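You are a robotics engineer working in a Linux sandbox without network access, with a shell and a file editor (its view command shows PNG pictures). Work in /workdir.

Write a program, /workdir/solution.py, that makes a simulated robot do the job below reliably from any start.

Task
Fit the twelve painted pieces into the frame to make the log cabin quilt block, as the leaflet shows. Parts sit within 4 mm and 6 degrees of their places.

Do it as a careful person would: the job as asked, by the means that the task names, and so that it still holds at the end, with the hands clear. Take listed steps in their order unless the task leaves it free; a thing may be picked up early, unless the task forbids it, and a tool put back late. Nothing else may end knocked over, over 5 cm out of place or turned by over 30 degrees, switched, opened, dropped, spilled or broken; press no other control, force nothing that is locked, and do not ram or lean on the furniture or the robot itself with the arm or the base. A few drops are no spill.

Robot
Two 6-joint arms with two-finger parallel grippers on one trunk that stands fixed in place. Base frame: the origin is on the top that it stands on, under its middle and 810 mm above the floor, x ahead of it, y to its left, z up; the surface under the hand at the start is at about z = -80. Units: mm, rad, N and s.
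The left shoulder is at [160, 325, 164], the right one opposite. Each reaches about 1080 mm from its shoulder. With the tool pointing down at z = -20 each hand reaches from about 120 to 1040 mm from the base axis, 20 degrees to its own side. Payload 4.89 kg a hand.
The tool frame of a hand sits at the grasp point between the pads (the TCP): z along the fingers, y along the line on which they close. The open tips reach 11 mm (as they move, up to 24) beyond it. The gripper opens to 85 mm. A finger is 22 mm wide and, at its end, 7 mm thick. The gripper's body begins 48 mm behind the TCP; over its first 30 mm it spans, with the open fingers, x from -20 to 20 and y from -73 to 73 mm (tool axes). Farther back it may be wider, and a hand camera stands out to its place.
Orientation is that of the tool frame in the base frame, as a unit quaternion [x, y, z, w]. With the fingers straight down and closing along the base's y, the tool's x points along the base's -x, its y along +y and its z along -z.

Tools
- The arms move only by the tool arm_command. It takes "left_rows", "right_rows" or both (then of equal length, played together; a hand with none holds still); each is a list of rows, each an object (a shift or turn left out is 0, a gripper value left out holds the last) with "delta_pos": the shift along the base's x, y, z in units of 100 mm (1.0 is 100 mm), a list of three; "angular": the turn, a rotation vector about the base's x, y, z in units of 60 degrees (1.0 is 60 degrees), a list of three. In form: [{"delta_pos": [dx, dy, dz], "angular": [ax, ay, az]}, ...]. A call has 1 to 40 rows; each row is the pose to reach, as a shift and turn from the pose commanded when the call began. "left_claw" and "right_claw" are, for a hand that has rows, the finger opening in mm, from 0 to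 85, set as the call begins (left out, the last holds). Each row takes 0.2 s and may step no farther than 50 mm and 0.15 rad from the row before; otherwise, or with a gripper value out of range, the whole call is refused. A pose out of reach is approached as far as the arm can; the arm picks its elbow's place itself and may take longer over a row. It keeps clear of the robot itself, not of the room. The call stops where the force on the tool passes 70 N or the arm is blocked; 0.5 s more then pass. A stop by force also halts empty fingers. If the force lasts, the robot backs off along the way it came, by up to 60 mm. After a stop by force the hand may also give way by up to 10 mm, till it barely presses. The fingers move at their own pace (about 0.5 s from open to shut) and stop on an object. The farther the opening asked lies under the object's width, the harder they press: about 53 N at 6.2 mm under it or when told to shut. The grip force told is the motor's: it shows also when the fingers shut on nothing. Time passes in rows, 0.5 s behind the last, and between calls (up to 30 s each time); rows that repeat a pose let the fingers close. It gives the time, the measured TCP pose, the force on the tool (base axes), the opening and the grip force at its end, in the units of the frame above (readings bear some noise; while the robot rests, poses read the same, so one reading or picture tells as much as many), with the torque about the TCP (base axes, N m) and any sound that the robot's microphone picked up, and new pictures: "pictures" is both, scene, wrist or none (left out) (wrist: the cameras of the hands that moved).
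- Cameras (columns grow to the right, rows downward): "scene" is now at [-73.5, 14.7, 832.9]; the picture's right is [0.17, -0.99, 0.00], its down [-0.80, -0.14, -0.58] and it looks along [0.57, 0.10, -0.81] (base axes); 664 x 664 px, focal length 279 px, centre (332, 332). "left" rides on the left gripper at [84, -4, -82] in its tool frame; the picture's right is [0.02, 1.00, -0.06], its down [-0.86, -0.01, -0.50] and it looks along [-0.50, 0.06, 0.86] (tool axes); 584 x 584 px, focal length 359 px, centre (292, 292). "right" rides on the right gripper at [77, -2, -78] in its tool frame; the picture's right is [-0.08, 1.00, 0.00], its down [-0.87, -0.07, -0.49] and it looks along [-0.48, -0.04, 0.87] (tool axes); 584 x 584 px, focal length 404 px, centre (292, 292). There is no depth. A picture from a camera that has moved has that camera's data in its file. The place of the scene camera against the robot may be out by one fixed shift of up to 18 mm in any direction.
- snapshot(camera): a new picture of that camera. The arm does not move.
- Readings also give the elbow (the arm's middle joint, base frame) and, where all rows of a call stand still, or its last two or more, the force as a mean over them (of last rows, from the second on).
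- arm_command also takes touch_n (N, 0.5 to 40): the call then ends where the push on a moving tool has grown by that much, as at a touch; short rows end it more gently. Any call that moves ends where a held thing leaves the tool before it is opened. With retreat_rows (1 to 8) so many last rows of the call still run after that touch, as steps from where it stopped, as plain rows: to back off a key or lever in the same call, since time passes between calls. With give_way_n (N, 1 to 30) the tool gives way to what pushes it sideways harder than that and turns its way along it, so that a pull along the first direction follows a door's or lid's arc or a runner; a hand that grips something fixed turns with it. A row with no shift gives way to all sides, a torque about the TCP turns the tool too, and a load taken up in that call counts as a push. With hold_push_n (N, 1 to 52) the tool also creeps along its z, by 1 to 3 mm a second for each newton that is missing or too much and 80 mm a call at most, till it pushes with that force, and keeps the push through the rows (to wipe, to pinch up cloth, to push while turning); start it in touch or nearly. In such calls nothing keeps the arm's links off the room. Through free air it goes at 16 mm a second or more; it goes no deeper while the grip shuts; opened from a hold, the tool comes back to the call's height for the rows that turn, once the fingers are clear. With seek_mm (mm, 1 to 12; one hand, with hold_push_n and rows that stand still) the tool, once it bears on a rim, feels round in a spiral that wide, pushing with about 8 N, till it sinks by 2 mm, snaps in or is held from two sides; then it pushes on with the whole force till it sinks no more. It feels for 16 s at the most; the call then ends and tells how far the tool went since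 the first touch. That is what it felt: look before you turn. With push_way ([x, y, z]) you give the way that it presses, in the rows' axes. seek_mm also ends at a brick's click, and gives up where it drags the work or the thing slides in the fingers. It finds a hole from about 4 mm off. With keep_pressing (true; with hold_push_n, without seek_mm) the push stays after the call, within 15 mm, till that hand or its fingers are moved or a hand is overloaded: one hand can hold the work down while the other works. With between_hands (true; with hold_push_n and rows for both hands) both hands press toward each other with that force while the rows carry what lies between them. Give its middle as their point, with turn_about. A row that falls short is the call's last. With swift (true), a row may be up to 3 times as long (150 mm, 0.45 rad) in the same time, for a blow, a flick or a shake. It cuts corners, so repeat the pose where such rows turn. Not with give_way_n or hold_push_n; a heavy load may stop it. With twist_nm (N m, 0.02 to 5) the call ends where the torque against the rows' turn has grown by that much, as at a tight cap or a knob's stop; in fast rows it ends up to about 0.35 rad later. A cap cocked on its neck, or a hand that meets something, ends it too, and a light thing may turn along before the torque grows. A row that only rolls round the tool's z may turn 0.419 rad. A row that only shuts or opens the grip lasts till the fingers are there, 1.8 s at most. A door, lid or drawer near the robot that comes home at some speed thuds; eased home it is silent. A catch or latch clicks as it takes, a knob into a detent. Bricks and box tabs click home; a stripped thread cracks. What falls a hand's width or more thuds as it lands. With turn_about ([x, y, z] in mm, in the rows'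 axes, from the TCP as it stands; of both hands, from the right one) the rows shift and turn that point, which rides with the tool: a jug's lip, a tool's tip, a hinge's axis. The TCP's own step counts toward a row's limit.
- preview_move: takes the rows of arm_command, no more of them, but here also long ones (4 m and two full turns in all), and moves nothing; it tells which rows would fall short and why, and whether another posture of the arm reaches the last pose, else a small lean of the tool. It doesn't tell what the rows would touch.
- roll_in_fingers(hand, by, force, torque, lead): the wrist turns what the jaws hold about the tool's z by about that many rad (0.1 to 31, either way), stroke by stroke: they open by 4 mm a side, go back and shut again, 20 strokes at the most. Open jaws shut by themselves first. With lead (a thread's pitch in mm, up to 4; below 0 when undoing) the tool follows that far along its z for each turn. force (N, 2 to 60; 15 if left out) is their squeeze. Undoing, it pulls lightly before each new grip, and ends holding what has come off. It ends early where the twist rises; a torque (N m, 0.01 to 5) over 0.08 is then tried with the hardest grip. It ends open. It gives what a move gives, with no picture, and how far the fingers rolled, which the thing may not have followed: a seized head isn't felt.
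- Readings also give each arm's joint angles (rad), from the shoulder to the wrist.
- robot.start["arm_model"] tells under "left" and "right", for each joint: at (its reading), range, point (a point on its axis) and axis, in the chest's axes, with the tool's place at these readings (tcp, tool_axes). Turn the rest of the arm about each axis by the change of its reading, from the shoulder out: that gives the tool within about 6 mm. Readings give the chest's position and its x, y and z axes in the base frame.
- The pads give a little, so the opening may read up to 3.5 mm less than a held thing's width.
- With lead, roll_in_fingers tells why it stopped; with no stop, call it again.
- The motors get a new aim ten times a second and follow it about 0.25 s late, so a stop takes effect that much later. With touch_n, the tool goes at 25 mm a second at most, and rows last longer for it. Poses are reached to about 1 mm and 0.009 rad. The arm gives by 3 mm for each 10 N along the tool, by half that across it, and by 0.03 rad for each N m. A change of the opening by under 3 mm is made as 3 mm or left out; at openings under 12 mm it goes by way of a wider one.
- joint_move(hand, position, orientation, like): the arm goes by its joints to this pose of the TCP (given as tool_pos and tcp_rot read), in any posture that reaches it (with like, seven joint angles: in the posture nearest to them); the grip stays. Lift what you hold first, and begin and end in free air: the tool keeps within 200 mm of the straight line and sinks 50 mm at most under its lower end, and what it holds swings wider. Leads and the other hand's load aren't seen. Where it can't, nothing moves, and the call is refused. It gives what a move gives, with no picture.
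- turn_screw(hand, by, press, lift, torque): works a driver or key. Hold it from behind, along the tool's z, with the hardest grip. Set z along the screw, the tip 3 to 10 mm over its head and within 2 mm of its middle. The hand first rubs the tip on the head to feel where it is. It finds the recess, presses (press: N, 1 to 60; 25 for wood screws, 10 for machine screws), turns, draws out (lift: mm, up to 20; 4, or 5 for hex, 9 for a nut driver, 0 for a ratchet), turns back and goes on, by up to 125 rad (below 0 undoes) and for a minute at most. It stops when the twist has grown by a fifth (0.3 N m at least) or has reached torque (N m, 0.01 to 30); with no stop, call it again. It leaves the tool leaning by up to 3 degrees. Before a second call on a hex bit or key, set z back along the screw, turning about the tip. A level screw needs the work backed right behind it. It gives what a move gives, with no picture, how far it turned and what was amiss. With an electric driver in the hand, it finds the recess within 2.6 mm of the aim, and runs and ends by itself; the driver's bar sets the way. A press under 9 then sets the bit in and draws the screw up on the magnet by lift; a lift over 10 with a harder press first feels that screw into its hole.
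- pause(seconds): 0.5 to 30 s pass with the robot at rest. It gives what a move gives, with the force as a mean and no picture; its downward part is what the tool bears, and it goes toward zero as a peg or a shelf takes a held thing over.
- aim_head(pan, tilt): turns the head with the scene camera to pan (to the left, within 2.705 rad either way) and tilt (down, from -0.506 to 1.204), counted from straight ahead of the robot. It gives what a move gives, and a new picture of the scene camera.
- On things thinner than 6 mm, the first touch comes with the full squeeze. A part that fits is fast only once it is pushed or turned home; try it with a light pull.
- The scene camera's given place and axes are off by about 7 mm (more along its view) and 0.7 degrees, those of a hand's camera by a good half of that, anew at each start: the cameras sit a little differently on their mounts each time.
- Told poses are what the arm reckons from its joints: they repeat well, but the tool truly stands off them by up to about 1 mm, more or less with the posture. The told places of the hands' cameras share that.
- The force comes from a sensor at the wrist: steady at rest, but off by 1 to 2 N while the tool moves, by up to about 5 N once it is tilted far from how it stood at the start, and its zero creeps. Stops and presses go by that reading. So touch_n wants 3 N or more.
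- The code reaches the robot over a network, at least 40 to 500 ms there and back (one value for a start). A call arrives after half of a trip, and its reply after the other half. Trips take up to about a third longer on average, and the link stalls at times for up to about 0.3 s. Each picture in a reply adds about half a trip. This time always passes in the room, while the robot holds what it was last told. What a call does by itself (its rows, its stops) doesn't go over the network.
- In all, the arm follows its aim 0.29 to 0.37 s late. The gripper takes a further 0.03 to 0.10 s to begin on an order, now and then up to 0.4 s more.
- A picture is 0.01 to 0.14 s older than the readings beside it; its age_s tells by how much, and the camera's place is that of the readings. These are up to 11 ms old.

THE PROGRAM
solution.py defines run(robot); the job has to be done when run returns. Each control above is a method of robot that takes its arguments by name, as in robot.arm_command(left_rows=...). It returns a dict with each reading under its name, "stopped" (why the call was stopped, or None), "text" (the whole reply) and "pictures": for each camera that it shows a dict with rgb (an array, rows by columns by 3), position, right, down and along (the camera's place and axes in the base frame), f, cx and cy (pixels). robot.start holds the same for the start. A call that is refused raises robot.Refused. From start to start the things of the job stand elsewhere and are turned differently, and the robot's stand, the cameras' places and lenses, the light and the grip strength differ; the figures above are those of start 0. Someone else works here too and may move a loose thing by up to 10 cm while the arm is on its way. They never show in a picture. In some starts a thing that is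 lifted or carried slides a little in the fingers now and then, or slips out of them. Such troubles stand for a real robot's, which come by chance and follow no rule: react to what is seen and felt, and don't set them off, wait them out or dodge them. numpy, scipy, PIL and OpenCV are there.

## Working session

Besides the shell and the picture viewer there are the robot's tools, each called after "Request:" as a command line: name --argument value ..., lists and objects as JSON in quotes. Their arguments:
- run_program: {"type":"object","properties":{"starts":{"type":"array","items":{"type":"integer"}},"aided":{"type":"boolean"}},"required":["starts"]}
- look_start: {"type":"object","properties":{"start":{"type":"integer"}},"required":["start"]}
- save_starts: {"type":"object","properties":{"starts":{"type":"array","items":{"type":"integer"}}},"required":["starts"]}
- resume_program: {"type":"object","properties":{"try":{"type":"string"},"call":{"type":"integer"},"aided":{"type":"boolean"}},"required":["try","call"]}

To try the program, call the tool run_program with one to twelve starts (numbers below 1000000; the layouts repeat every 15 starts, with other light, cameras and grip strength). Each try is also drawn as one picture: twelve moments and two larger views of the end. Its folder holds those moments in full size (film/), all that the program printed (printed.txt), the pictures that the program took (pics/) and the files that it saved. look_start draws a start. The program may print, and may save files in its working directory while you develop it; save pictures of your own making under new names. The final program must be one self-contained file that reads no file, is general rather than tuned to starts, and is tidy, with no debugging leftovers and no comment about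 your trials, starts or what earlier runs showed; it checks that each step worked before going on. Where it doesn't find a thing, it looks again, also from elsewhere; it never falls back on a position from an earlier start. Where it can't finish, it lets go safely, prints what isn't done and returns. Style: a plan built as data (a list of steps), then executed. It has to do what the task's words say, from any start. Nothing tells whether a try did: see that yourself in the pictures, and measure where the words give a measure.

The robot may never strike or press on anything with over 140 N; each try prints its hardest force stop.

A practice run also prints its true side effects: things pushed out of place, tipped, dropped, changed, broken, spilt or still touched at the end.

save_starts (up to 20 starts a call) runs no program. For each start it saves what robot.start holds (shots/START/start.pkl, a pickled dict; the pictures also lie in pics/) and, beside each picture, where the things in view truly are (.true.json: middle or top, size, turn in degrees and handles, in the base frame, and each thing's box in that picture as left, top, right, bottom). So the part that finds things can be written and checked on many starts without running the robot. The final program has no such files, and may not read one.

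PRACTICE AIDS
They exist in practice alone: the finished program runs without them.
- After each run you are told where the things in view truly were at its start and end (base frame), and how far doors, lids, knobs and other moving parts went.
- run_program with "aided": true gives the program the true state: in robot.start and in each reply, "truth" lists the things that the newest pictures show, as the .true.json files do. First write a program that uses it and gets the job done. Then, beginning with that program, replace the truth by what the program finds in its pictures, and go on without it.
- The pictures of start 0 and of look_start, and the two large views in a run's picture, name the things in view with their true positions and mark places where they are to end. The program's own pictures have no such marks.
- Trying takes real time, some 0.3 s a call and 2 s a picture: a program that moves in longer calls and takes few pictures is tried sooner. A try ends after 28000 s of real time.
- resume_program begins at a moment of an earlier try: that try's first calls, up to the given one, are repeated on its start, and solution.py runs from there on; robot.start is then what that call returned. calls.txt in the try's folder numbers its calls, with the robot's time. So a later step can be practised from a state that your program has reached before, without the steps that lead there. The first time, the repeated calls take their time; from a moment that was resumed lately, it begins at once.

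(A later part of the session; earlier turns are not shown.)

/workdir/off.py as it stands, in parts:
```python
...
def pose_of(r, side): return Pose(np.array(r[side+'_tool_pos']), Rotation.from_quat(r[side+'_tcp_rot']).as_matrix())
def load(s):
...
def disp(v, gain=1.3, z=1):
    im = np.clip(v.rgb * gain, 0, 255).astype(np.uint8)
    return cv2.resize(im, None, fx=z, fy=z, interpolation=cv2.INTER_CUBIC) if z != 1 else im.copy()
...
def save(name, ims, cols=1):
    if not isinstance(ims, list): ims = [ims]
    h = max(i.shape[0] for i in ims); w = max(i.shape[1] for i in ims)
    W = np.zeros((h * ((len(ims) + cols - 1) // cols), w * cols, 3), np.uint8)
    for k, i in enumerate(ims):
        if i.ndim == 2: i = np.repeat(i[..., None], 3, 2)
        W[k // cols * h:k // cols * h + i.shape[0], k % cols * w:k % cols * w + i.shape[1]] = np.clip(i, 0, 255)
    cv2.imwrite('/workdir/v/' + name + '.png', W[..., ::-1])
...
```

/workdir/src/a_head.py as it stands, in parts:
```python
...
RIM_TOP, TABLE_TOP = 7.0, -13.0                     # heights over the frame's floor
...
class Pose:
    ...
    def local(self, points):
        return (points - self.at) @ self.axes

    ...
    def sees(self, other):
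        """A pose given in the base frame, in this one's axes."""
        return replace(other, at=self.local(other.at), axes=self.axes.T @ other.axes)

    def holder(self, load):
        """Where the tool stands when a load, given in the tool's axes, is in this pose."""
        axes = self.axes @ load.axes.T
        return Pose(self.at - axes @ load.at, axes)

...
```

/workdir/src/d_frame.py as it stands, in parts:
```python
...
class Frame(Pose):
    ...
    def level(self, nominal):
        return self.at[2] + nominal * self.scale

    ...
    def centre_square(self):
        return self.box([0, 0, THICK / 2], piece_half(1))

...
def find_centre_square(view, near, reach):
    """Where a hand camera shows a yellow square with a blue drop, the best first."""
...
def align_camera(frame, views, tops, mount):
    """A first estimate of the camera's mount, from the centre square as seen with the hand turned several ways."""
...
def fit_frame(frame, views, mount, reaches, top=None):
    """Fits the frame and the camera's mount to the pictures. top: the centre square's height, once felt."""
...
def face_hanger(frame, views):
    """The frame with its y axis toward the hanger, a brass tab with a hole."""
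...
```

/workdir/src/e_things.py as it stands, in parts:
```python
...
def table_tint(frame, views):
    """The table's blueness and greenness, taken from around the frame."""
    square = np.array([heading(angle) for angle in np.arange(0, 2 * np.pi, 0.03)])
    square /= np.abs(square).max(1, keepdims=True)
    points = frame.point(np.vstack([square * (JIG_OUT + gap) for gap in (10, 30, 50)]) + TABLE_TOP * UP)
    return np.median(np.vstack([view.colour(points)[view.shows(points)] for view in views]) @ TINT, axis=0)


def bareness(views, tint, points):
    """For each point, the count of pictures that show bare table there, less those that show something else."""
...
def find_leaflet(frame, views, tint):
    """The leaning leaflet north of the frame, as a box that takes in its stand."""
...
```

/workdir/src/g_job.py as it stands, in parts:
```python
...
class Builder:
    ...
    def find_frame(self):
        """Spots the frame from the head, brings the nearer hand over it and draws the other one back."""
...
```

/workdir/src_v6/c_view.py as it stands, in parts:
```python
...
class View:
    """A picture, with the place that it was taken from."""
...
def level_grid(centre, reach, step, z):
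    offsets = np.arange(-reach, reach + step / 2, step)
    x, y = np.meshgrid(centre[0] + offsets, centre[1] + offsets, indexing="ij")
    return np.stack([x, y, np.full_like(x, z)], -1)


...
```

Request:
run_program --starts '[1005,2011,3002,4008,5014,6005,7011,8002,9008,10014,11005,12011]' --aided false

```text
start 1005: the program ran to its end; ended at 661 s after 216 calls; force stops 0; side effects: none; picture: runs/028_start1005/film.png
truly, at the start (base frame, mm): painted square middle [850.0, 310.0, -72.0], turned -171.0 degrees; painted strip middle [566.0, 353.0, -72.0], turned 147.0 degrees; painted strip middle [968.0, 407.0, -72.0], turned -87.0 degrees; painted strip middle [413.0, 277.0, -72.0], turned -167.0 degrees; painted strip middle [996.0, 737.0, -72.0], turned 41.0 degrees; painted strip middle [1027.0, 660.0, -72.0], turned 76.0 degrees; painted strip middle [493.0, 439.0, -72.0], turned -130.0 degrees; painted strip middle [962.0, 498.0, -72.0], turned -138.0 degrees; painted strip middle [850.0, 667.0, -72.0], turned -42.0 degrees; painted strip middle [590.0, 542.0, -72.0], turned -139.0 degrees; painted strip middle [679.0, 187.0, -72.0], turned 75.0 degrees; painted strip middle [913.0, 553.0, -72.0], turned -153.0 degrees; block leaflet middle [921.0, 146.0, 52.0], turned -130.0 degrees
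truly, at the end (base frame, mm): painted square middle [720.0, 424.0, -59.0], turned -139.0 degrees; painted strip middle [714.0, 447.0, -59.0], turned -139.0 degrees; painted strip middle [746.0, 461.0, -59.0], turned -49.0 degrees; painted strip middle [751.0, 421.0, -59.0], turned -139.0 degrees; painted strip middle [703.0, 409.0, -59.0], turned -49.0 degrees; painted strip middle [699.0, 464.0, -59.0], turned 40.0 degrees; painted strip middle [763.0, 475.0, -59.0], turned -49.0 degrees; painted strip middle [765.0, 404.0, -59.0], turned -139.0 degrees; painted strip middle [685.0, 395.0, -59.0], turned -49.0 degrees; painted strip middle [684.0, 482.0, -59.0], turned -139.0 degrees; painted strip middle [780.0, 490.0, -59.0], turned 131.0 degrees; painted strip middle [780.0, 388.0, -59.0], turned -139.0 degrees; block frame middle [745.0, 429.0, -64.0], turned -139.0 degrees; block leaflet middle [921.0, 146.0, 52.0], turned -130.0 degrees
The block is complete.

start 2011: the program ran to its end; ended at 1011 s after 333 calls; force stops 0; side effects: none; picture: runs/028_start2011/film.png
truly, at the start (base frame, mm): painted square middle [502.0, 267.0, -70.0], turned -83.0 degrees; painted strip middle [692.0, 238.0, -70.0], turned 120.0 degrees; painted strip middle [1071.0, 527.0, -70.0], turned 45.0 degrees; painted strip middle [603.0, 183.0, -70.0], turned -120.0 degrees; painted strip middle [865.0, 582.0, -70.0], turned 92.0 degrees; painted strip middle [608.0, 553.0, -70.0], turned 63.0 degrees; painted strip middle [514.0, 450.0, -70.0], turned -13.0 degrees; painted strip middle [1003.0, 556.0, -70.0], turned -156.0 degrees; painted strip middle [833.0, 755.0, -70.0], turned 37.0 degrees; painted strip middle [533.0, 372.0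, -70.0], turned -139.0 degrees; painted strip middle [607.0, 311.0, -70.0], turned -140.0 degrees; painted strip middle [967.0, 666.0, -70.0], turned 77.0 degrees
truly, at the end (base frame, mm): painted square middle [731.0, 460.0, -57.0], turned -139.0 degrees; painted strip middle [724.0, 485.0, -57.0], turned -139.0 degrees; painted strip middle [758.0, 499.0, -57.0], turned 131.0 degrees; painted strip middle [763.0, 457.0, -57.0], turned -139.0 degrees; painted strip middle [712.0, 445.0, -57.0], turned 131.0 degrees; painted strip middle [708.0, 503.0, -57.0], turned 41.0 degrees; painted strip middle [775.0, 515.0, -57.0], turned -49.0 degrees; painted strip middle [778.0, 440.0, -57.0], turned -139.0 degrees; painted strip middle [694.0, 429.0, -57.0], turned -49.0 degrees; painted strip middle [692.0, 521.0, -57.0], turned -139.0 degrees; painted strip middle [792.0, 530.0, -57.0], turned -49.0 degrees; painted strip middle [794.0, 423.0, -57.0], turned 41.0 degrees; block frame middle [756.0, 466.0, -61.0], turned -139.0 degrees; block leaflet middle [991.0, 223.0, 61.0], turned -146.0 degrees
Fitting the white square: it isn't where it was.
Fitting the white square: it slipped out of the fingers.
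Fitting the short blue strip: it slipped out of the fingers.
Fitting the short grey strip: it slipped out of the fingers.
Fitting the long grey strip: it slipped out of the fingers.
The block is complete.

start 3002: the program ran to its end; ended at 706 s after 249 calls; force stops 0; side effects: none; picture: runs/028_start3002/film.png
truly, at the start (base frame, mm): painted square middle [709.0, -387.0, -68.0], turned -25.0 degrees; painted strip middle [382.0, -383.0, -68.0], turned 140.0 degrees; painted strip middle [939.0, -332.0, -68.0], turned 132.0 degrees; painted strip middle [403.0, -206.0, -68.0], turned -163.0 degrees; painted strip middle [841.0, -81.0, -68.0], turned -18.0 degrees; painted strip middle [1034.0, -372.0, -68.0], turned -115.0 degrees; painted strip middle [428.0, -81.0, -68.0], turned 32.0 degrees; painted strip middle [888.0, -265.0, -68.0], turned -175.0 degrees; painted strip middle [1044.0, -69.0, -68.0], turned -1.0 degrees; painted strip middle [389.0, -148.0, -68.0], turned -178.0 degrees; painted strip middle [486.0, -337.0, -68.0], turned 72.0 degrees; painted strip middle [978.0, -178.0, -68.0], turned 168.0 degrees; block leaflet middle [603.0, -559.0, 57.0], turned -167.0 degrees; block frame middle [667.0, -231.0, -59.0], turned -178.0 degrees
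truly, at the end (base frame, mm): painted square middle [641.0, -217.0, -54.0], turned 2.0 degrees; painted strip middle [653.0, -191.0, -54.0], turned -178.0 degrees; painted strip middle [691.0, -203.0, -54.0], turned 92.0 degrees; painted strip middle [667.0, -241.0, -54.0], turned -178.0 degrees; painted strip middle [616.0, -217.0, -54.0], turned -88.0 degrees; painted strip middle [652.0, -166.0, -54.0], turned -179.0 degrees; painted strip middle [716.0, -201.0, -54.0], turned 92.0 degrees; painted strip middle [668.0, -266.0, -54.0], turned -178.0 degrees; painted strip middle [590.0, -218.0, -54.0], turned -88.0 degrees; painted strip middle [651.0, -140.0, -54.0], turned -178.0 degrees; painted strip middle [742.0, -200.0, -54.0], turned 92.0 degrees; painted strip middle [669.0, -292.0, -54.0], turned -178.0 degrees; block frame middle [667.0, -230.0, -59.0], turned -178.0 degrees; block leaflet middle [603.0, -559.0, 57.0], turned -167.0 degrees
Fitting the short blue strip: it slipped out of the fingers.
Fitting the short grey strip: it slipped out of the fingers.
The block is complete.

start 4008: the program ran to its end; ended at 699 s after 228 calls; force stops 0; side effects: none; picture: runs/028_start4008/film.png
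truly, at the start (base frame, mm): painted square middle [603.0, -252.0, -66.0], turned 87.0 degrees; painted strip middle [543.0, -401.0, -66.0], turned -164.0 degrees; painted strip middle [902.0, -192.0, -66.0], turned -112.0 degrees; painted strip middle [526.0, -253.0, -66.0], turned 178.0 degrees; painted strip middle [969.0, -284.0, -66.0], turned 167.0 degrees; painted strip middle [966.0, -449.0, -66.0], turned -55.0 degrees; painted strip middle [538.0, -117.0, -66.0], turned -12.0 degrees; painted strip middle [1019.0, -352.0, -66.0], turned 174.0 degrees; painted strip middle [846.0, -95.0, -66.0], turned 11.0 degrees; painted strip middle [454.0, -209.0, -66.0], turned 4.0 degrees; painted strip middle [553.0, -329.0, -66.0], turned -151.0 degrees; painted strip middle [1025.0, -177.0, -66.0], turned 153.0 degrees; block leaflet middle [675.0, -580.0, 61.0], turned -169.0 degrees; block frame middle [749.0, -267.0, -58.0], turned -179.0 degrees
truly, at the end (base frame, mm): painted square middle [726.0, -255.0, -54.0], turned 91.0 degrees; painted strip middle [737.0, -233.0, -54.0], turned -179.0 degrees; painted strip middle [770.0, -243.0, -54.0], turned -89.0 degrees; painted strip middle [748.0, -277.0, -54.0], turned -179.0 degrees; painted strip middle [704.0, -255.0, -54.0], turned 91.0 degrees; painted strip middle [736.0, -210.0, -54.0], turned 0.0 degrees; painted strip middle [792.0, -242.0, -54.0], turned -89.0 degrees; painted strip middle [748.0, -298.0, -54.0], turned -179.0 degrees; painted strip middle [681.0, -255.0, -54.0], turned -89.0 degrees; painted strip middle [735.0, -187.0, -54.0], turned 1.0 degrees; painted strip middle [814.0, -242.0, -54.0], turned -89.0 degrees; painted strip middle [749.0, -321.0, -54.0], turned 1.0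 degrees; block frame middle [748.0, -267.0, -58.0], turned -179.0 degrees; block leaflet middle [675.0, -580.0, 61.0], turned -169.0 degrees
The block is complete.

start 5014: the program ran to its end; ended at 621 s after 221 calls; force stops 0; side effects: none; picture: runs/028_start5014/film.png
truly, at the start (base frame, mm): painted square middle [578.0, -357.0, -65.0], turned 25.0 degrees; painted strip middle [441.0, -390.0, -65.0], turned -148.0 degrees; painted strip middle [899.0, -176.0, -65.0], turned 93.0 degrees; painted strip middle [687.0, -123.0, -65.0], turned 22.0 degrees; painted strip middle [1053.0, -189.0, -65.0], turned 173.0 degrees; painted strip middle [977.0, -346.0, -65.0], turned -3.0 degrees; painted strip middle [448.0, -131.0, -65.0], turned -5.0 degrees; painted strip middle [983.0, -399.0, -65.0], turned 163.0 degrees; painted strip middle [878.0, -290.0, -65.0], turned -105.0 degrees; painted strip middle [493.0, -231.0, -65.0], turned -148.0 degrees; painted strip middle [363.0, -300.0, -65.0], turned -80.0 degrees; painted strip middle [1005.0, -267.0, -65.0], turned -174.0 degrees; block leaflet middle [801.0, -588.0, 70.0], turned -170.0 degrees; block frame middle [735.0, -295.0, -56.0], turned 177.0 degrees
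truly, at the end (base frame, mm): painted square middle [712.0, -281.0, -52.0], turned -3.0 degrees; painted strip middle [724.0, -258.0, -52.0], turned 177.0 degrees; painted strip middle [759.0, -272.0, -52.0], turned 87.0 degrees; painted strip middle [733.0, -305.0, -52.0], turned -3.0 degrees; painted strip middle [688.0, -279.0, -52.0], turned -93.0 degrees; painted strip middle [725.0, -235.0, -52.0], turned -3.0 degrees; painted strip middle [782.0, -272.0, -52.0], turned -93.0 degrees; painted strip middle [732.0, -328.0, -52.0], turned 177.0 degrees; painted strip middle [664.0, -278.0, -52.0], turned -93.0 degrees; painted strip middle [726.0, -211.0, -52.0], turned 177.0 degrees; painted strip middle [805.0, -273.0, -52.0], turned -93.0 degrees; painted strip middle [731.0, -352.0, -52.0], turned 177.0 degrees; block frame middle [734.0, -295.0, -56.0], turned 177.0 degrees; block leaflet middle [801.0, -588.0, 70.0], turned -170.0 degrees
The block is complete.

start 6005: the program ran to its end; ended at 726 s after 240 calls; force stops 0; side effects: none; picture: runs/028_start6005/film.png
truly, at the start (base frame, mm): painted square middle [618.0, -107.0, -66.0], turned 114.0 degrees; painted strip middle [598.0, -178.0, -66.0], turned -21.0 degrees; painted strip middle [707.0, -85.0, -66.0], turned -132.0 degrees; painted strip middle [420.0, -198.0, -66.0], turned 171.0 degrees; painted strip middle [964.0, -343.0, -66.0], turned 37.0 degrees; painted strip middle [848.0, -454.0, -66.0], turned 178.0 degrees; painted strip middle [491.0, -322.0, -66.0], turned -171.0 degrees; painted strip middle [967.0, -409.0, -66.0], turned 178.0 degrees; painted strip middle [1021.0, -218.0, -66.0], turned -140.0 degrees; painted strip middle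 [463.0, -124.0, -66.0], turned 18.0 degrees; painted strip middle [578.0, -260.0, -66.0], turned -172.0 degrees; painted strip middle [957.0, -182.0, -66.0], turned -94.0 degrees; block leaflet middle [674.0, -592.0, 50.0], turned 178.0 degrees; block frame middle [782.0, -276.0, -58.0], turned 175.0 degrees
truly, at the end (base frame, mm): painted square middle [757.0, -259.0, -53.0], turned 85.0 degrees; painted strip middle [772.0, -236.0, -53.0], turned -5.0 degrees; painted strip middle [808.0, -251.0, -53.0], turned -95.0 degrees; painted strip middle [780.0, -286.0, -53.0], turned 175.0 degrees; painted strip middle [732.0, -257.0, -53.0], turned 85.0 degrees; painted strip middle [774.0, -210.0, -53.0], turned 174.0 degrees; painted strip middle [833.0, -253.0, -53.0], turned -95.0 degrees; painted strip middle [777.0, -311.0, -53.0], turned 175.0 degrees; painted strip middle [706.0, -254.0, -53.0], turned -95.0 degrees; painted strip middle [776.0, -184.0, -53.0], turned -5.0 degrees; painted strip middle [858.0, -255.0, -53.0], turned -95.0 degrees; painted strip middle [776.0, -336.0, -53.0], turned 175.0 degrees; block frame middle [781.0, -275.0, -58.0], turned 175.0 degrees; block leaflet middle [674.0, -592.0, 50.0], turned 178.0 degrees
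Fitting the white square: it isn't where it was.
The block is complete.

start 7011: the program ran to its end; ended at 733 s after 254 calls; force stops 0; side effects: none; picture: runs/028_start7011/film.png
truly, at the start (base frame, mm): painted square middle [572.0, -230.0, -68.0], turned -85.0 degrees; painted strip middle [714.0, -98.0, -68.0], turned 168.0 degrees; painted strip middle [901.0, -297.0, -68.0], turned -151.0 degrees; painted strip middle [580.0, -378.0, -68.0], turned 62.0 degrees; painted strip middle [964.0, -424.0, -68.0], turned -135.0 degrees; painted strip middle [865.0, -91.0, -68.0], turned 164.0 degrees; painted strip middle [441.0, -201.0, -68.0], turned -1.0 degrees; painted strip middle [936.0, -357.0, -68.0], turned 173.0 degrees; painted strip middle [968.0, -165.0, -68.0], turned -168.0 degrees; painted strip middle [603.0, -80.0, -68.0], turned 6.0 degrees; painted strip middle [759.0, -431.0, -68.0], turned -165.0 degrees; painted strip middle [1086.0, -302.0, -68.0], turned -65.0 degrees; block leaflet middle [667.0, -608.0, 65.0], turned -179.0 degrees; block frame middle [740.0, -261.0, -60.0], turned 177.0 degrees
truly, at the end (base frame, mm): painted square middle [718.0, -247.0, -56.0], turned -93.0 degrees; painted strip middle [730.0, -226.0, -56.0], turned 177.0 degrees; painted strip middle [762.0, -239.0, -56.0], turned -93.0 degrees; painted strip middle [738.0, -270.0, -56.0], turned -3.0 degrees; painted strip middle [696.0, -245.0, -56.0], turned -93.0 degrees; painted strip middle [731.0, -204.0, -56.0], turned 176.0 degrees; painted strip middle [784.0, -240.0, -56.0], turned -93.0 degrees; painted strip middle [737.0, -292.0, -56.0], turned 177.0 degrees; painted strip middle [673.0, -244.0, -56.0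], turned -93.0 degrees; painted strip middle [732.0, -181.0, -56.0], turned -3.0 degrees; painted strip middle [806.0, -241.0, -56.0], turned -93.0 degrees; painted strip middle [736.0, -314.0, -56.0], turned -3.0 degrees; block frame middle [739.0, -261.0, -60.0], turned 177.0 degrees; block leaflet middle [667.0, -608.0, 65.0], turned -179.0 degrees
Fitting the short cream strip: it slipped out of the fingers.
Fitting the short grey strip: it slipped out of the fingers.
The block is complete.

start 8002: the program ran to its end; ended at 751 s after 261 calls; force stops 0; side effects: none; picture: runs/028_start8002/film.png
truly, at the start (base frame, mm): painted square middle [760.0, -116.0, -65.0], turned -48.0 degrees; painted strip middle [466.0, -273.0, -65.0], turned 146.0 degrees; painted strip middle [943.0, -327.0, -65.0], turned 33.0 degrees; painted strip middle [486.0, -400.0, -65.0], turned -55.0 degrees; painted strip middle [921.0, -223.0, -65.0], turned -90.0 degrees; painted strip middle [980.0, -575.0, -65.0], turned 21.0 degrees; painted strip middle [541.0, -119.0, -65.0], turned 19.0 degrees; painted strip middle [984.0, -392.0, -65.0], turned 179.0 degrees; painted strip middle [1013.0, -178.0, -65.0], turned -178.0 degrees; painted strip middle [595.0, -237.0, -65.0], turned 122.0 degrees; painted strip middle [553.0, -330.0, -65.0], turned -180.0 degrees; painted strip middle [1086.0, -313.0, -65.0], turned 154.0 degrees; block leaflet middle [681.0, -613.0, 49.0], turned 164.0 degrees
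truly, at the end (base frame, mm): painted square middle [760.0, -281.0, -52.0], turned -92.0 degrees; painted strip middle [773.0, -258.0, -52.0], turned 178.0 degrees; painted strip middle [809.0, -271.0, -52.0], turned 88.0 degrees; painted strip middle [783.0, -306.0, -52.0], turned -2.0 degrees; painted strip middle [735.0, -280.0, -52.0], turned -92.0 degrees; painted strip middle [773.0, -233.0, -52.0], turned -3.0 degrees; painted strip middle [833.0, -271.0, -52.0], turned 88.0 degrees; painted strip middle [781.0, -330.0, -52.0], turned 178.0 degrees; painted strip middle [710.0, -278.0, -52.0], turned 88.0 degrees; painted strip middle [774.0, -208.0, -52.0], turned 178.0 degrees; painted strip middle [857.0, -272.0, -52.0], turned -92.0 degrees; painted strip middle [781.0, -354.0, -52.0], turned -2.0 degrees; block frame middle [784.0, -295.0, -56.0], turned 178.0 degrees; block leaflet middle [681.0, -613.0, 49.0], turned 164.0 degrees
Fitting the short light blue strip: it slipped out of the fingers.
Fitting the long cream strip: it slipped out of the fingers.
Fitting the short blue strip: it slipped out of the fingers.
Fitting the long navy strip: it slipped out of the fingers.
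The block is complete.

start 9008: the program ran to its end; ended at 1079 s after 322 calls; force stops 0; side effects: none; picture: runs/028_start9008/film.png
truly, at the start (base frame, mm): painted square middle [605.0, -273.0, -67.0], turned 23.0 degrees; painted strip middle [569.0, -515.0, -67.0], turned -33.0 degrees; painted strip middle [906.0, -193.0, -67.0], turned -161.0 degrees; painted strip middle [389.0, -344.0, -67.0], turned -94.0 degrees; painted strip middle [935.0, -569.0, -67.0], turned -57.0 degrees; painted strip middle [1067.0, -285.0, -67.0], turned 4.0 degrees; painted strip middle [743.0, -182.0, -67.0], turned 154.0 degrees; painted strip middle [976.0, -473.0, -67.0], turned 175.0 degrees; painted strip middle [972.0, -234.0, -67.0], turned 100.0 degrees; painted strip middle [542.0, -202.0, -67.0], turned -160.0 degrees; painted strip middle [548.0, -400.0, -67.0], turned -173.0 degrees; painted strip middle [1051.0, -364.0, -67.0], turned 177.0 degrees; block leaflet middle [646.0, -673.0, 54.0], turned -176.0 degrees; block frame middle [773.0, -363.0, -59.0], turned 178.0 degrees
truly, at the end (base frame, mm): painted square middle [750.0, -349.0, -54.0], turned 178.0 degrees; painted strip middle [763.0, -326.0, -54.0], turned -2.0 degrees; painted strip middle [797.0, -339.0, -54.0], turned -92.0 degrees; painted strip middle [773.0, -373.0, -54.0], turned 178.0 degrees; painted strip middle [727.0, -348.0, -54.0], turned 88.0 degrees; painted strip middle [764.0, -303.0, -54.0], turned -2.0 degrees; painted strip middle [821.0, -339.0, -54.0], turned 88.0 degrees; painted strip middle [772.0, -396.0, -54.0], turned 178.0 degrees; painted strip middle [704.0, -347.0, -54.0], turned 88.0 degrees; painted strip middle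 [763.0, -278.0, -54.0], turned 178.0 degrees; painted strip middle [845.0, -340.0, -54.0], turned -92.0 degrees; painted strip middle [771.0, -419.0, -54.0], turned 178.0 degrees; block frame middle [773.0, -362.0, -59.0], turned 178.0 degrees; block leaflet middle [646.0, -673.0, 54.0], turned -176.0 degrees
Trying to survey the table: the leaflet doesn't show.
Fitting the white square: it slipped out of the fingers.
Fitting the short cream strip: it isn't where it was.
Fitting the long grey strip: it slipped out of the fingers.
Fitting the long grey strip: it slipped out of the fingers.
Fitting the short navy strip: it slipped out of the fingers.
The block is complete.

start 10014: the program ran to its end; ended at 869 s after 281 calls; force stops 0; side effects: none; picture: runs/028_start10014/film.png
truly, at the start (base frame, mm): painted square middle [794.0, -184.0, -59.0], turned -83.0 degrees; painted strip middle [557.0, -374.0, -61.0], turned 119.0 degrees; painted strip middle [696.0, -147.0, -61.0], turned 10.0 degrees; painted strip middle [567.0, -268.0, -61.0], turned 144.0 degrees; painted strip middle [911.0, -392.0, -61.0], turned 174.0 degrees; painted strip middle [731.0, -484.0, -61.0], turned 173.0 degrees; painted strip middle [559.0, -176.0, -61.0], turned -31.0 degrees; painted strip middle [995.0, -468.0, -61.0], turned -165.0 degrees; painted strip middle [1011.0, -238.0, -61.0], turned -59.0 degrees; painted strip middle [403.0, -252.0, -61.0], turned 85.0 degrees; painted strip middle [424.0, -434.0, -61.0], turned 89.0 degrees; painted strip middle [1034.0, -342.0, -61.0], turned -179.0 degrees; block frame middle [739.0, -324.0, -53.0], turned 175.0 degrees; block leaflet middle [732.0, -641.0, 70.0], turned 174.0 degrees
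truly, at the end (base frame, mm): painted square middle [716.0, -308.0, -48.0], turned -95.0 degrees; painted strip middle [729.0, -285.0, -48.0], turned 175.0 degrees; painted strip middle [765.0, -300.0, -48.0], turned 85.0 degrees; painted strip middle [737.0, -334.0, -48.0], turned 175.0 degrees; painted strip middle [691.0, -306.0, -48.0], turned -95.0 degrees; painted strip middle [731.0, -261.0, -48.0], turned 175.0 degrees; painted strip middle [788.0, -302.0, -48.0], turned -95.0 degrees; painted strip middle [735.0, -358.0, -48.0], turned 175.0 degrees; painted strip middle [666.0, -303.0, -48.0], turned -95.0 degrees; painted strip middle [733.0, -236.0, -48.0], turned -5.0 degrees; painted strip middle [813.0, -303.0, -48.0], turned 85.0 degrees; painted strip middle [733.0, -382.0, -48.0], turned 175.0 degrees; block frame middle [738.0, -323.0, -53.0], turned 175.0 degrees; block leaflet middle [732.0, -641.0, 70.0], turned 174.0 degrees
Fitting the long grey strip: it slipped out of the fingers.
Fitting the long grey strip: it slipped out of the fingers.
Fitting the long navy strip: it slipped out of the fingers.
Fitting the long navy strip: the fingers didn't close on it.
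The block is complete.

start 11005: the program ran to its end; ended at 703 s after 242 calls; force stops 0; side effects: none; picture: runs/028_start11005/film.png
truly, at the start (base frame, mm): painted square middle [626.0, -52.0, -67.0], turned -140.0 degrees; painted strip middle [600.0, -403.0, -67.0], turned 144.0 degrees; painted strip middle [685.0, -65.0, -67.0], turned -171.0 degrees; painted strip middle [550.0, -102.0, -67.0], turned 172.0 degrees; painted strip middle [829.0, -71.0, -67.0], turned 72.0 degrees; painted strip middle [988.0, -254.0, -67.0], turned 25.0 degrees; painted strip middle [437.0, -239.0, -67.0], turned 25.0 degrees; painted strip middle [986.0, -382.0, -67.0], turned 167.0 degrees; painted strip middle [983.0, -128.0, -67.0], turned -162.0 degrees; painted strip middle [434.0, -140.0, -67.0], turned -149.0 degrees; painted strip middle [551.0, -220.0, -67.0], turned -90.0 degrees; painted strip middle [819.0, -391.0, -67.0], turned -169.0 degrees; block leaflet middle [736.0, -557.0, 59.0], turned 179.0 degrees; block frame middle [740.0, -232.0, -59.0], turned 179.0 degrees
truly, at the end (base frame, mm): painted square middle [717.0, -219.0, -55.0], turned 179.0 degrees; painted strip middle [728.0, -197.0, -55.0], turned 179.0 degrees; painted strip middle [761.0, -209.0, -55.0], turned 89.0 degrees; painted strip middle [738.0, -241.0, -55.0], turned 179.0 degrees; painted strip middle [694.0, -218.0, -55.0], turned 89.0 degrees; painted strip middle [728.0, -175.0, -55.0], turned -2.0 degrees; painted strip middle [783.0, -209.0, -55.0], turned 89.0 degrees; painted strip middle [738.0, -263.0, -55.0], turned 179.0 degrees; painted strip middle [672.0, -217.0, -55.0], turned -91.0 degrees; painted strip middle [729.0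, -152.0, -55.0], turned 179.0 degrees; painted strip middle [805.0, -209.0, -55.0], turned -91.0 degrees; painted strip middle [738.0, -286.0, -55.0], turned 179.0 degrees; block frame middle [739.0, -231.0, -59.0], turned 179.0 degrees; block leaflet middle [736.0, -557.0, 59.0], turned 179.0 degrees
The block is complete.

start 12011: the program ran to its end; ended at 737 s after 263 calls; force stops 0; side effects: none; picture: runs/028_start12011/film.png
truly, at the start (base frame, mm): painted square middle [704.0, -420.0, -62.0], turned -168.0 degrees; painted strip middle [498.0, -300.0, -62.0], turned -37.0 degrees; painted strip middle [752.0, -90.0, -62.0], turned 126.0 degrees; painted strip middle [555.0, -301.0, -62.0], turned -91.0 degrees; painted strip middle [1114.0, -293.0, -62.0], turned 42.0 degrees; painted strip middle [1052.0, -108.0, -62.0], turned -135.0 degrees; painted strip middle [485.0, -83.0, -62.0], turned -174.0 degrees; painted strip middle [940.0, -422.0, -62.0], turned 156.0 degrees; painted strip middle [915.0, -75.0, -62.0], turned 165.0 degrees; painted strip middle [486.0, -173.0, -62.0], turned 173.0 degrees; painted strip middle [432.0, -409.0, -62.0], turned 150.0 degrees; painted strip middle [1020.0, -222.0, -62.0], turned 179.0 degrees; block frame middle [753.0, -251.0, -53.0], turned 178.0 degrees
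truly, at the end (base frame, mm): painted square middle [728.0, -236.0, -48.0], turned 178.0 degrees; painted strip middle [741.0, -213.0, -48.0], turned -2.0 degrees; painted strip middle [777.0, -226.0, -48.0], turned 88.0 degrees; painted strip middle [751.0, -261.0, -48.0], turned 178.0 degrees; painted strip middle [703.0, -235.0, -48.0], turned 88.0 degrees; painted strip middle [741.0, -188.0, -48.0], turned 178.0 degrees; painted strip middle [801.0, -226.0, -48.0], turned 88.0 degrees; painted strip middle [750.0, -285.0, -48.0], turned 178.0 degrees; painted strip middle [678.0, -234.0, -48.0], turned 88.0 degrees; painted strip middle [742.0, -163.0, -48.0], turned 178.0 degrees; painted strip middle [825.0, -226.0, -48.0], turned 88.0 degrees; painted strip middle [750.0, -310.0, -48.0], turned -2.0 degrees; block frame middle [752.0, -250.0, -53.0], turned 178.0 degrees; block leaflet middle [824.0, -579.0, 62.0], turned 176.0 degrees
Fitting the short blue strip: it slipped out of the fingers.
Fitting the long blue strip: it slipped out of the fingers.
Fitting the long navy strip: it slipped out of the fingers.
The block is complete.
```

```bash
cd /workdir && cat > ends.txt <<'EOF'
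1005: 720 424 -59 -139; 714 447 -59 -139; 746 461 -59 -49; 751 421 -59 -139; 703 409 -59 -49; 699 464 -59 40; 763 475 -59 -49; 765 404 -59 -139; 685 395 -59 -49; 684 482 -59 -139; 780 490 -59 131; 780 388 -59 -139; 745 429 -64 -139
2011: 731 460 -57 -139; 724 485 -57 -139; 758 499 -57 131; 763 457 -57 -139; 712 445 -57 131; 708 503 -57 41; 775 515 -57 -49; 778 440 -57 -139; 694 429 -57 -49; 692 521 -57 -139; 792 530 -57 -49; 794 423 -57 41; 756 466 -61 -139
3002: 641 -217 -54 2; 653 -191 -54 -178; 691 -203 -54 92; 667 -241 -54 -178; 616 -217 -54 -88; 652 -166 -54 -179; 716 -201 -54 92; 668 -266 -54 -178; 590 -218 -54 -88; 651 -140 -54 -178; 742 -200 -54 92; 669 -292 -54 -178; 667 -230 -59 -178
4008: 726 -255 -54 91; 737 -233 -54 -179; 770 -243 -54 -89; 748 -277 -54 -179; 704 -255 -54 91; 736 -210 -54 0; 792 -242 -54 -89; 748 -298 -54 -179; 681 -255 -54 -89; 735 -187 -54 1; 814 -242 -54 -89; 749 -321 -54 1; 748 -267 -58 -179
5014: 712 -281 -52 -3; 724 -258 -52 177; 759 -272 -52 87; 733 -305 -52 -3; 688 -279 -52 -93; 725 -235 -52 -3; 782 -272 -52 -93; 732 -328 -52 177; 664 -278 -52 -93; 726 -211 -52 177; 805 -273 -52 -93; 731 -352 -52 177; 734 -295 -56 177
6005: 757 -259 -53 85; 772 -236 -53 -5; 808 -251 -53 -95; 780 -286 -53 175; 732 -257 -53 85; 774 -210 -53 174; 833 -253 -53 -95; 777 -311 -53 175; 706 -254 -53 -95; 776 -184 -53 -5; 858 -255 -53 -95; 776 -336 -53 175; 781 -275 -58 175
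7011: 718 -247 -56 -93; 730 -226 -56 177; 762 -239 -56 -93; 738 -270 -56 -3; 696 -245 -56 -93; 731 -204 -56 176; 784 -240 -56 -93; 737 -292 -56 177; 673 -244 -56 -93; 732 -181 -56 -3; 806 -241 -56 -93; 736 -314 -56 -3; 739 -261 -60 177
8002: 760 -281 -52 -92; 773 -258 -52 178; 809 -271 -52 88; 783 -306 -52 -2; 735 -280 -52 -92; 773 -233 -52 -3; 833 -271 -52 88; 781 -330 -52 178; 710 -278 -52 88; 774 -208 -52 178; 857 -272 -52 -92; 781 -354 -52 -2; 784 -295 -56 178
9008: 750 -349 -54 178; 763 -326 -54 -2; 797 -339 -54 -92; 773 -373 -54 178; 727 -348 -54 88; 764 -303 -54 -2; 821 -339 -54 88; 772 -396 -54 178; 704 -347 -54 88; 763 -278 -54 178; 845 -340 -54 -92; 771 -419 -54 178; 773 -362 -59 178
10014: 716 -308 -48 -95; 729 -285 -48 175; 765 -300 -48 85; 737 -334 -48 175; 691 -306 -48 -95; 731 -261 -48 175; 788 -302 -48 -95; 735 -358 -48 175; 666 -303 -48 -95; 733 -236 -48 -5; 813 -303 -48 85; 733 -382 -48 175; 738 -323 -53 175
11005: 717 -219 -55 179; 728 -197 -55 179; 761 -209 -55 89; 738 -241 -55 179; 694 -218 -55 89; 728 -175 -55 -2; 783 -209 -55 89; 738 -263 -55 179; 672 -217 -55 -91; 729 -152 -55 179; 805 -209 -55 -91; 738 -286 -55 179; 739 -231 -59 179
12011: 728 -236 -48 178; 741 -213 -48 -2; 777 -226 -48 88; 751 -261 -48 178; 703 -235 -48 88; 741 -188 -48 178; 801 -226 -48 88; 750 -285 -48 178; 678 -234 -48 88; 742 -163 -48 178; 825 -226 -48 88; 750 -310 -48 -2; 752 -250 -53 178
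EOF
cat > chk.py <<'EOF'
import numpy as np, glob, json, cv2, sys
SL=[(1,0),(.5,-1),(-1,-.5),(0,1),(2,0),(.5,-2),(-2,-.5),(0,2),(3,0),(.5,-3),(-3,-.5),(0,3)]
def scale(l):
    ks=[]
    for f in glob.glob(f'shots/{l}/pics/*.true.json'):
        J=json.load(open(f)); J=J if isinstance(J,list) else next(v for v in J.values() if isinstance(v,list))
        for t in J:
            if t['name']=='painted strip':
                n=round(t['size'][0]/t['size'][1]); ks.append((t['size'][0],24*n-.5))
    a=np.array(ks); return a[:,0].sum()/a[:,1].sum()
for line in open('ends.txt'):
    s,r=line.split(':'); A=np.array([list(map(float,x.split())) for x in r.split(';')]); k=scale(int(s)%15)
    th=np.radians(A[-1,3]); R=np.array([[np.cos(th),-np.sin(th)],[np.sin(th),np.cos(th)]])
    c=A[-1,:2]-R@[0,13*k]; e=np.linalg.norm(A[:12,:2]-c-np.array(SL)@R.T*24*k,axis=1)
    want=np.array([90,0]*6); per=np.array([90]+[180]*11); a=np.abs((A[:12,3]-A[-1,3]-want+per/2)%per-per/2)
    print(s,'layout',int(s)%15,'k %.3f'%k,'max mm %.1f'%e.max(),'max deg',a.max(),'z spread',np.ptp(A[:12,2]))
EOF
python3 chk.py
cat > endpics.py <<'EOF'
import glob, cv2, sys, numpy as np
ims=[]
for d in sorted(glob.glob(f'runs/{sys.argv[1]}_*'),key=lambda d:int(d.split('start')[1])):
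    f=sorted(glob.glob(d+'/pics/*.png'))[-2]; im=cv2.resize(cv2.imread(f),(440,440)); im=np.clip(im*(235/np.percentile(im,99.7)),0,255).astype(np.uint8); cv2.putText(im,d.split('_')[1],(4,16),0,.55,(0,255,255),1); ims.append(im)
while len(ims)%4: ims.append(ims[0]*0)
cv2.imwrite('v/ends.png',np.vstack([np.hstack(ims[i:i+4]) for i in range(0,len(ims),4)]))
EOF
python3 endpics.py 028; head -30 runs/028_start9008/calls.txt | cut -c1-200; grep -il 'leant\|blocked' runs/028*/calls.txt
```

```text
1005 layout 0 k 0.928 max mm 1.8 max deg 1.0 z spread 0.0
2011 layout 1 k 0.983 max mm 1.6 max deg 0.0 z spread 0.0
3002 layout 2 k 1.065 max mm 1.3 max deg 1.0 z spread 0.0
4008 layout 3 k 0.932 max mm 1.7 max deg 1.0 z spread 0.0
5014 layout 4 k 0.983 max mm 1.5 max deg 0.0 z spread 0.0
6005 layout 5 k 1.053 max mm 1.1 max deg 1.0 z spread 0.0
7011 layout 6 k 0.926 max mm 1.8 max deg 1.0 z spread 0.0
8002 layout 7 k 1.018 max mm 1.9 max deg 1.0 z spread 0.0
9008 layout 8 k 0.982 max mm 1.4 max deg 0.0 z spread 0.0
10014 layout 9 k 1.018 max mm 1.2 max deg 0.0 z spread 0.0
11005 layout 10 k 0.932 max mm 1.5 max deg 1.0 z spread 0.0
12011 layout 11 k 1.024 max mm 1.8 max deg 0.0 z spread 0.0
1 1.7 s arm_command
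2 3.9 s arm_command
3 7.0 s arm_command
4 9.9 s arm_command
5 12.9 s arm_command
6 16.9 s arm_command
7 22.2 s arm_command
8 24.1 s arm_command
9 28.2 s arm_command
10 31.2 s arm_command
11 35.6 s arm_command
12 38.6 s arm_command
13 42.0 s arm_command
14 46.0 s arm_command
15 51.3 s arm_command
16 53.2 s arm_command
17 57.4 s arm_command
18 60.3 s arm_command
19 64.7 s arm_command
20 67.6 s arm_command
21 72.5 s arm_command
22 77.8 s arm_command
23 79.8 s arm_command
24 82.2 s arm_command
25 85.1 s arm_command
26 87.0 s arm_command
27 103.7 s arm_command
28 106.1 s arm_command
29 111.7 s arm_command
30 113.6 s arm_command
```

View /workdir/v/ends.png

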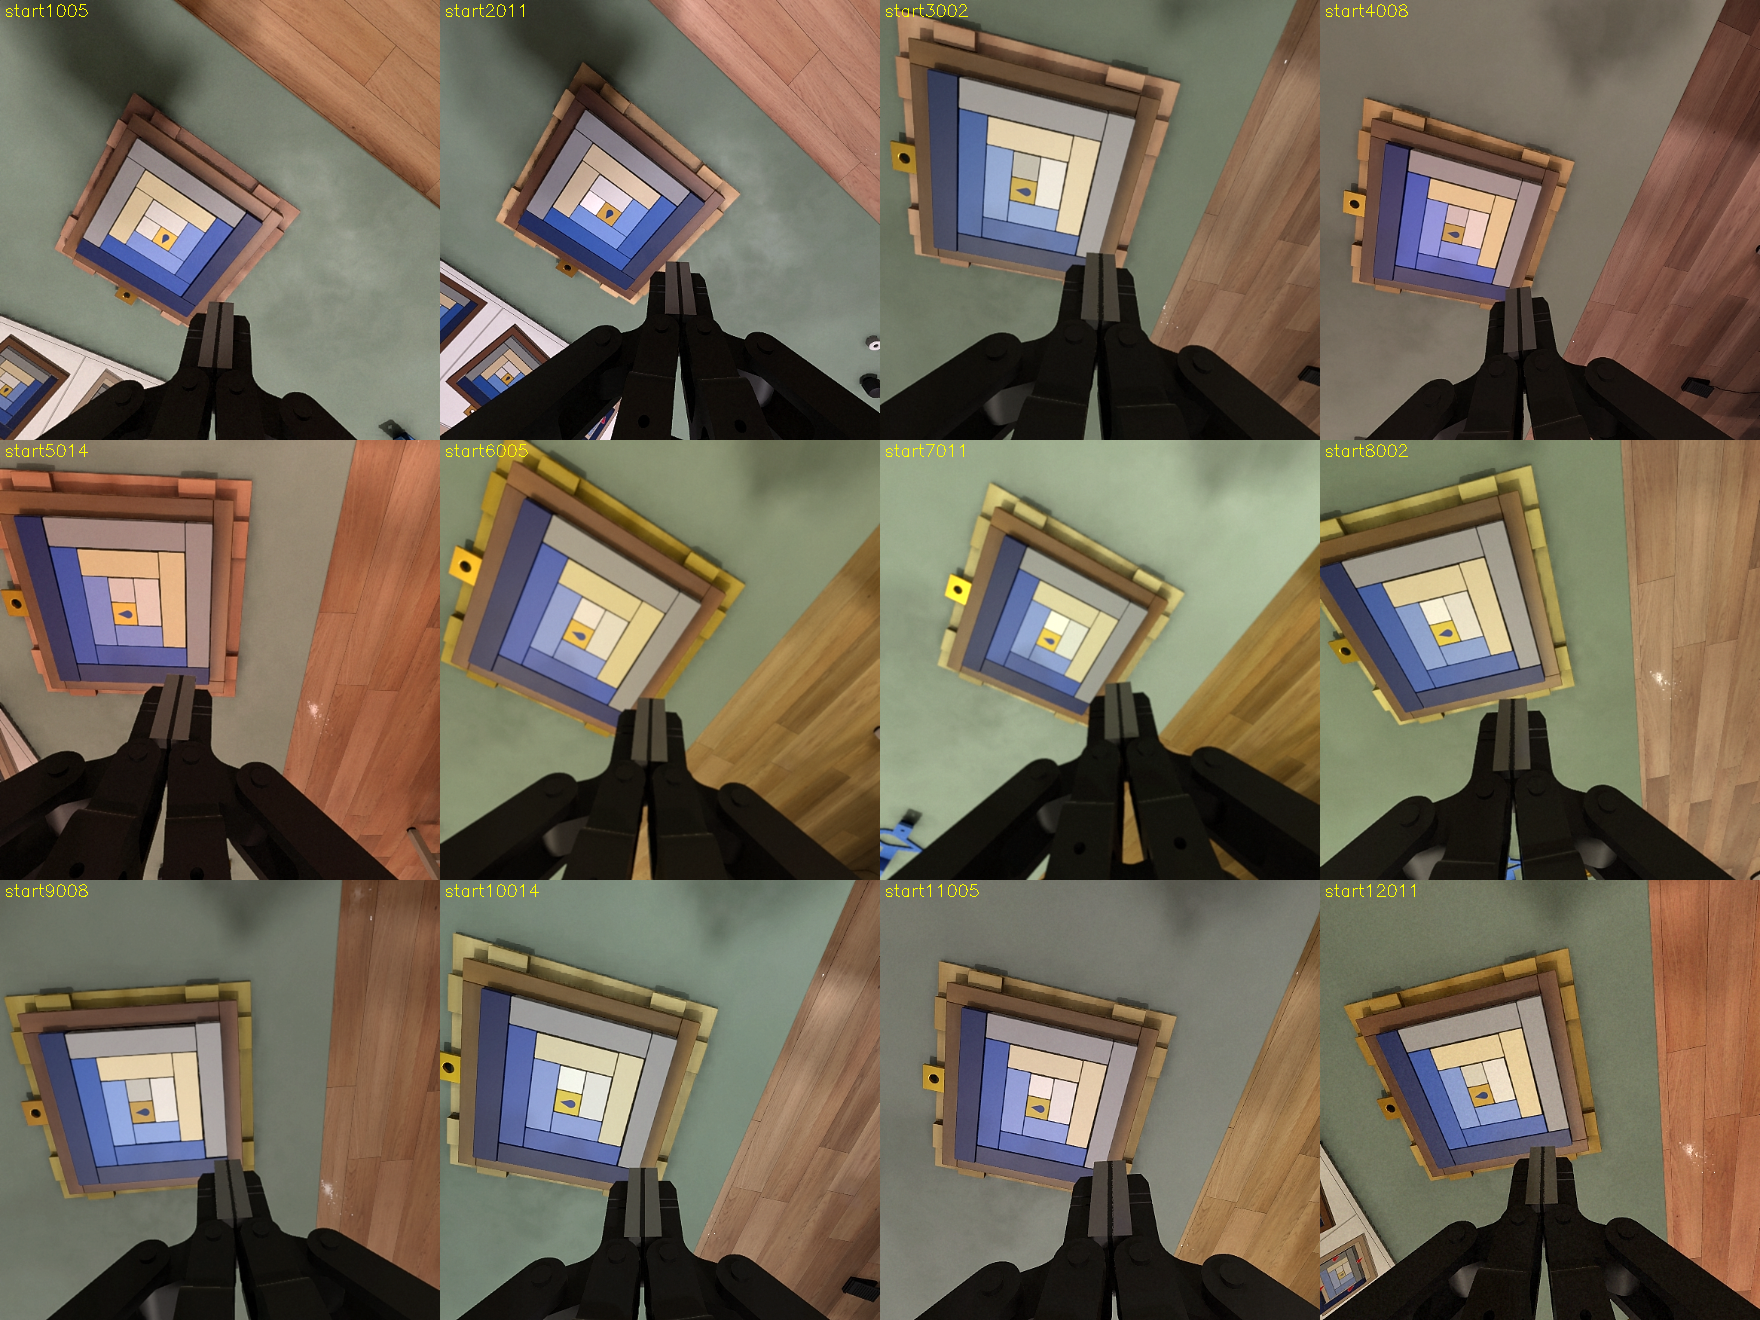

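```bash
cd /workdir && ls runs/028_start9008/pics | head -44 | tr '\n' ' '; cat runs/028_start9008/pics/$(ls runs/028_start9008/pics | grep right.json | sed -n 2p); echo; cat runs/028_start9008/pics/000_right.json
```

```text
000_left.json 000_left.png 000_right.json 000_right.png 000_scene.json 000_scene.png 005_right.json 005_right.png 006_right.json 006_right.png 008_right.json 008_right.png 011_right.json 011_right.png 012_right.json 012_right.png 014_right.json 014_right.png 015_right.json 015_right.png 017_right.json 017_right.png 018_right.json 018_right.png 020_right.json 020_right.png 023_right.json 023_right.png 024_right.json 024_right.png 026_right.json 026_right.png 027_right.json 027_right.png 029_right.json 029_right.png 030_right.json 030_right.png 034_right.json 034_right.png 039_right.json 039_right.png 041_right.json 041_right.png {"position": [649.4, -376.1, 350.0], "right": [-0.0552, 0.9968, 0.0587], "down": [0.93, 0.03, 0.3663], "along": [0.3634, 0.0748, -0.9286], "f": 401.5, "cx": 292.0, "cy": 292.0, "age_s": 0.02}
{"position": [388.7, -411.5, 272.0], "right": [0.029, 0.998, 0.0552], "down": [0.9299, -0.0472, 0.3649], "along": [0.3667, 0.0407, -0.9294], "f": 401.5, "cx": 292.0, "cy": 292.0, "age_s": 0.044}
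```

Request:
save_starts --starts '[9008]'

```text
shots/9008: start.pkl, pics/000_scene.true.json, pics/000_right.true.json, pics/000_left.true.json
```

```bash
cd /workdir && cat > t62.py <<'EOF'
from off import *
import json
def unaided(d, s, side):
    st=pickle.load(open(f'shots/{s}/start.pkl','rb')); cam=lambda p:Pose(np.array(p['position']),Rotation.from_matrix(np.stack([p['right'],p['down'],p['along']],1)).as_matrix())
    rel=pose_of(st,side).sees(cam(st['pictures'][side])); mount=np.zeros(8); V=[]
    for f in sorted(glob.glob(f'runs/{d}/pics/*_{side}.json'))[1:18]:
        p=json.load(open(f)); p['rgb']=cv2.imread(f[:-4]+'png')[...,::-1].copy(); V.append(View(p,mount,cam(p).holder(rel),85))
    return V,mount
if __name__=='__main__':
    V,mount=unaided('028_start9008',9008,'right')
    f=find_frame(V[0],np.array([773,-350,-45.]))
    ims=[]
    for views in (V[1:8],V[8:15]):
        top=f.centre_square.top; f=align_camera(f,views[:3],[find_centre_square(v,top,60)[0] for v in views[:3]],mount)
        f,_=fit_frame(f,views[:3],mount,[7,5,4,3,2,2]); f=face_hanger(f,views[:3]); f,sh=fit_frame(f,views,mount,[7,5,4,3,2,2])
        tint=table_tint(f,views); print(f.at,f.scale,sh,tint)
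        try: print(find_leaflet(f,views,tint))
        except Trouble as e:
            L=e.__traceback__.tb_next.tb_frame.f_locals; print(e,L['lower_edge'].max(),L['cover'].max(),f.local(L['best'].at),L['left'],L['right'])
        g=level_grid(f.at,560,2,f.level(TABLE_TOP)); ims.append(128+40*bareness(views,tint,g))
    save('lf9008',[disp(v) for v in V[1:8]]+ims,3)
EOF
python3 t62.py
```

```text
[ 772.49 -350.26  -72.7 ] 0.9770892739990525 0.9239864864864865 [-0.03  0.08]
the leaflet doesn't show 1.1652837 118.87762 [  0. 220.  -8.] -78.0 308.0
[ 773.02 -349.9   -75.4 ] 0.9784673385792183 0.913151364764268 [-0.03  0.08]
Box(at=array([ 663.35, -730.79,  -11.31]), axes=array([[-1.  ,  0.04, -0.06],
       [-0.07, -0.5 ,  0.86],
       [ 0.  ,  0.87,  0.5 ]]), half=array([193.  , 138.96,  96.5 ]))
```

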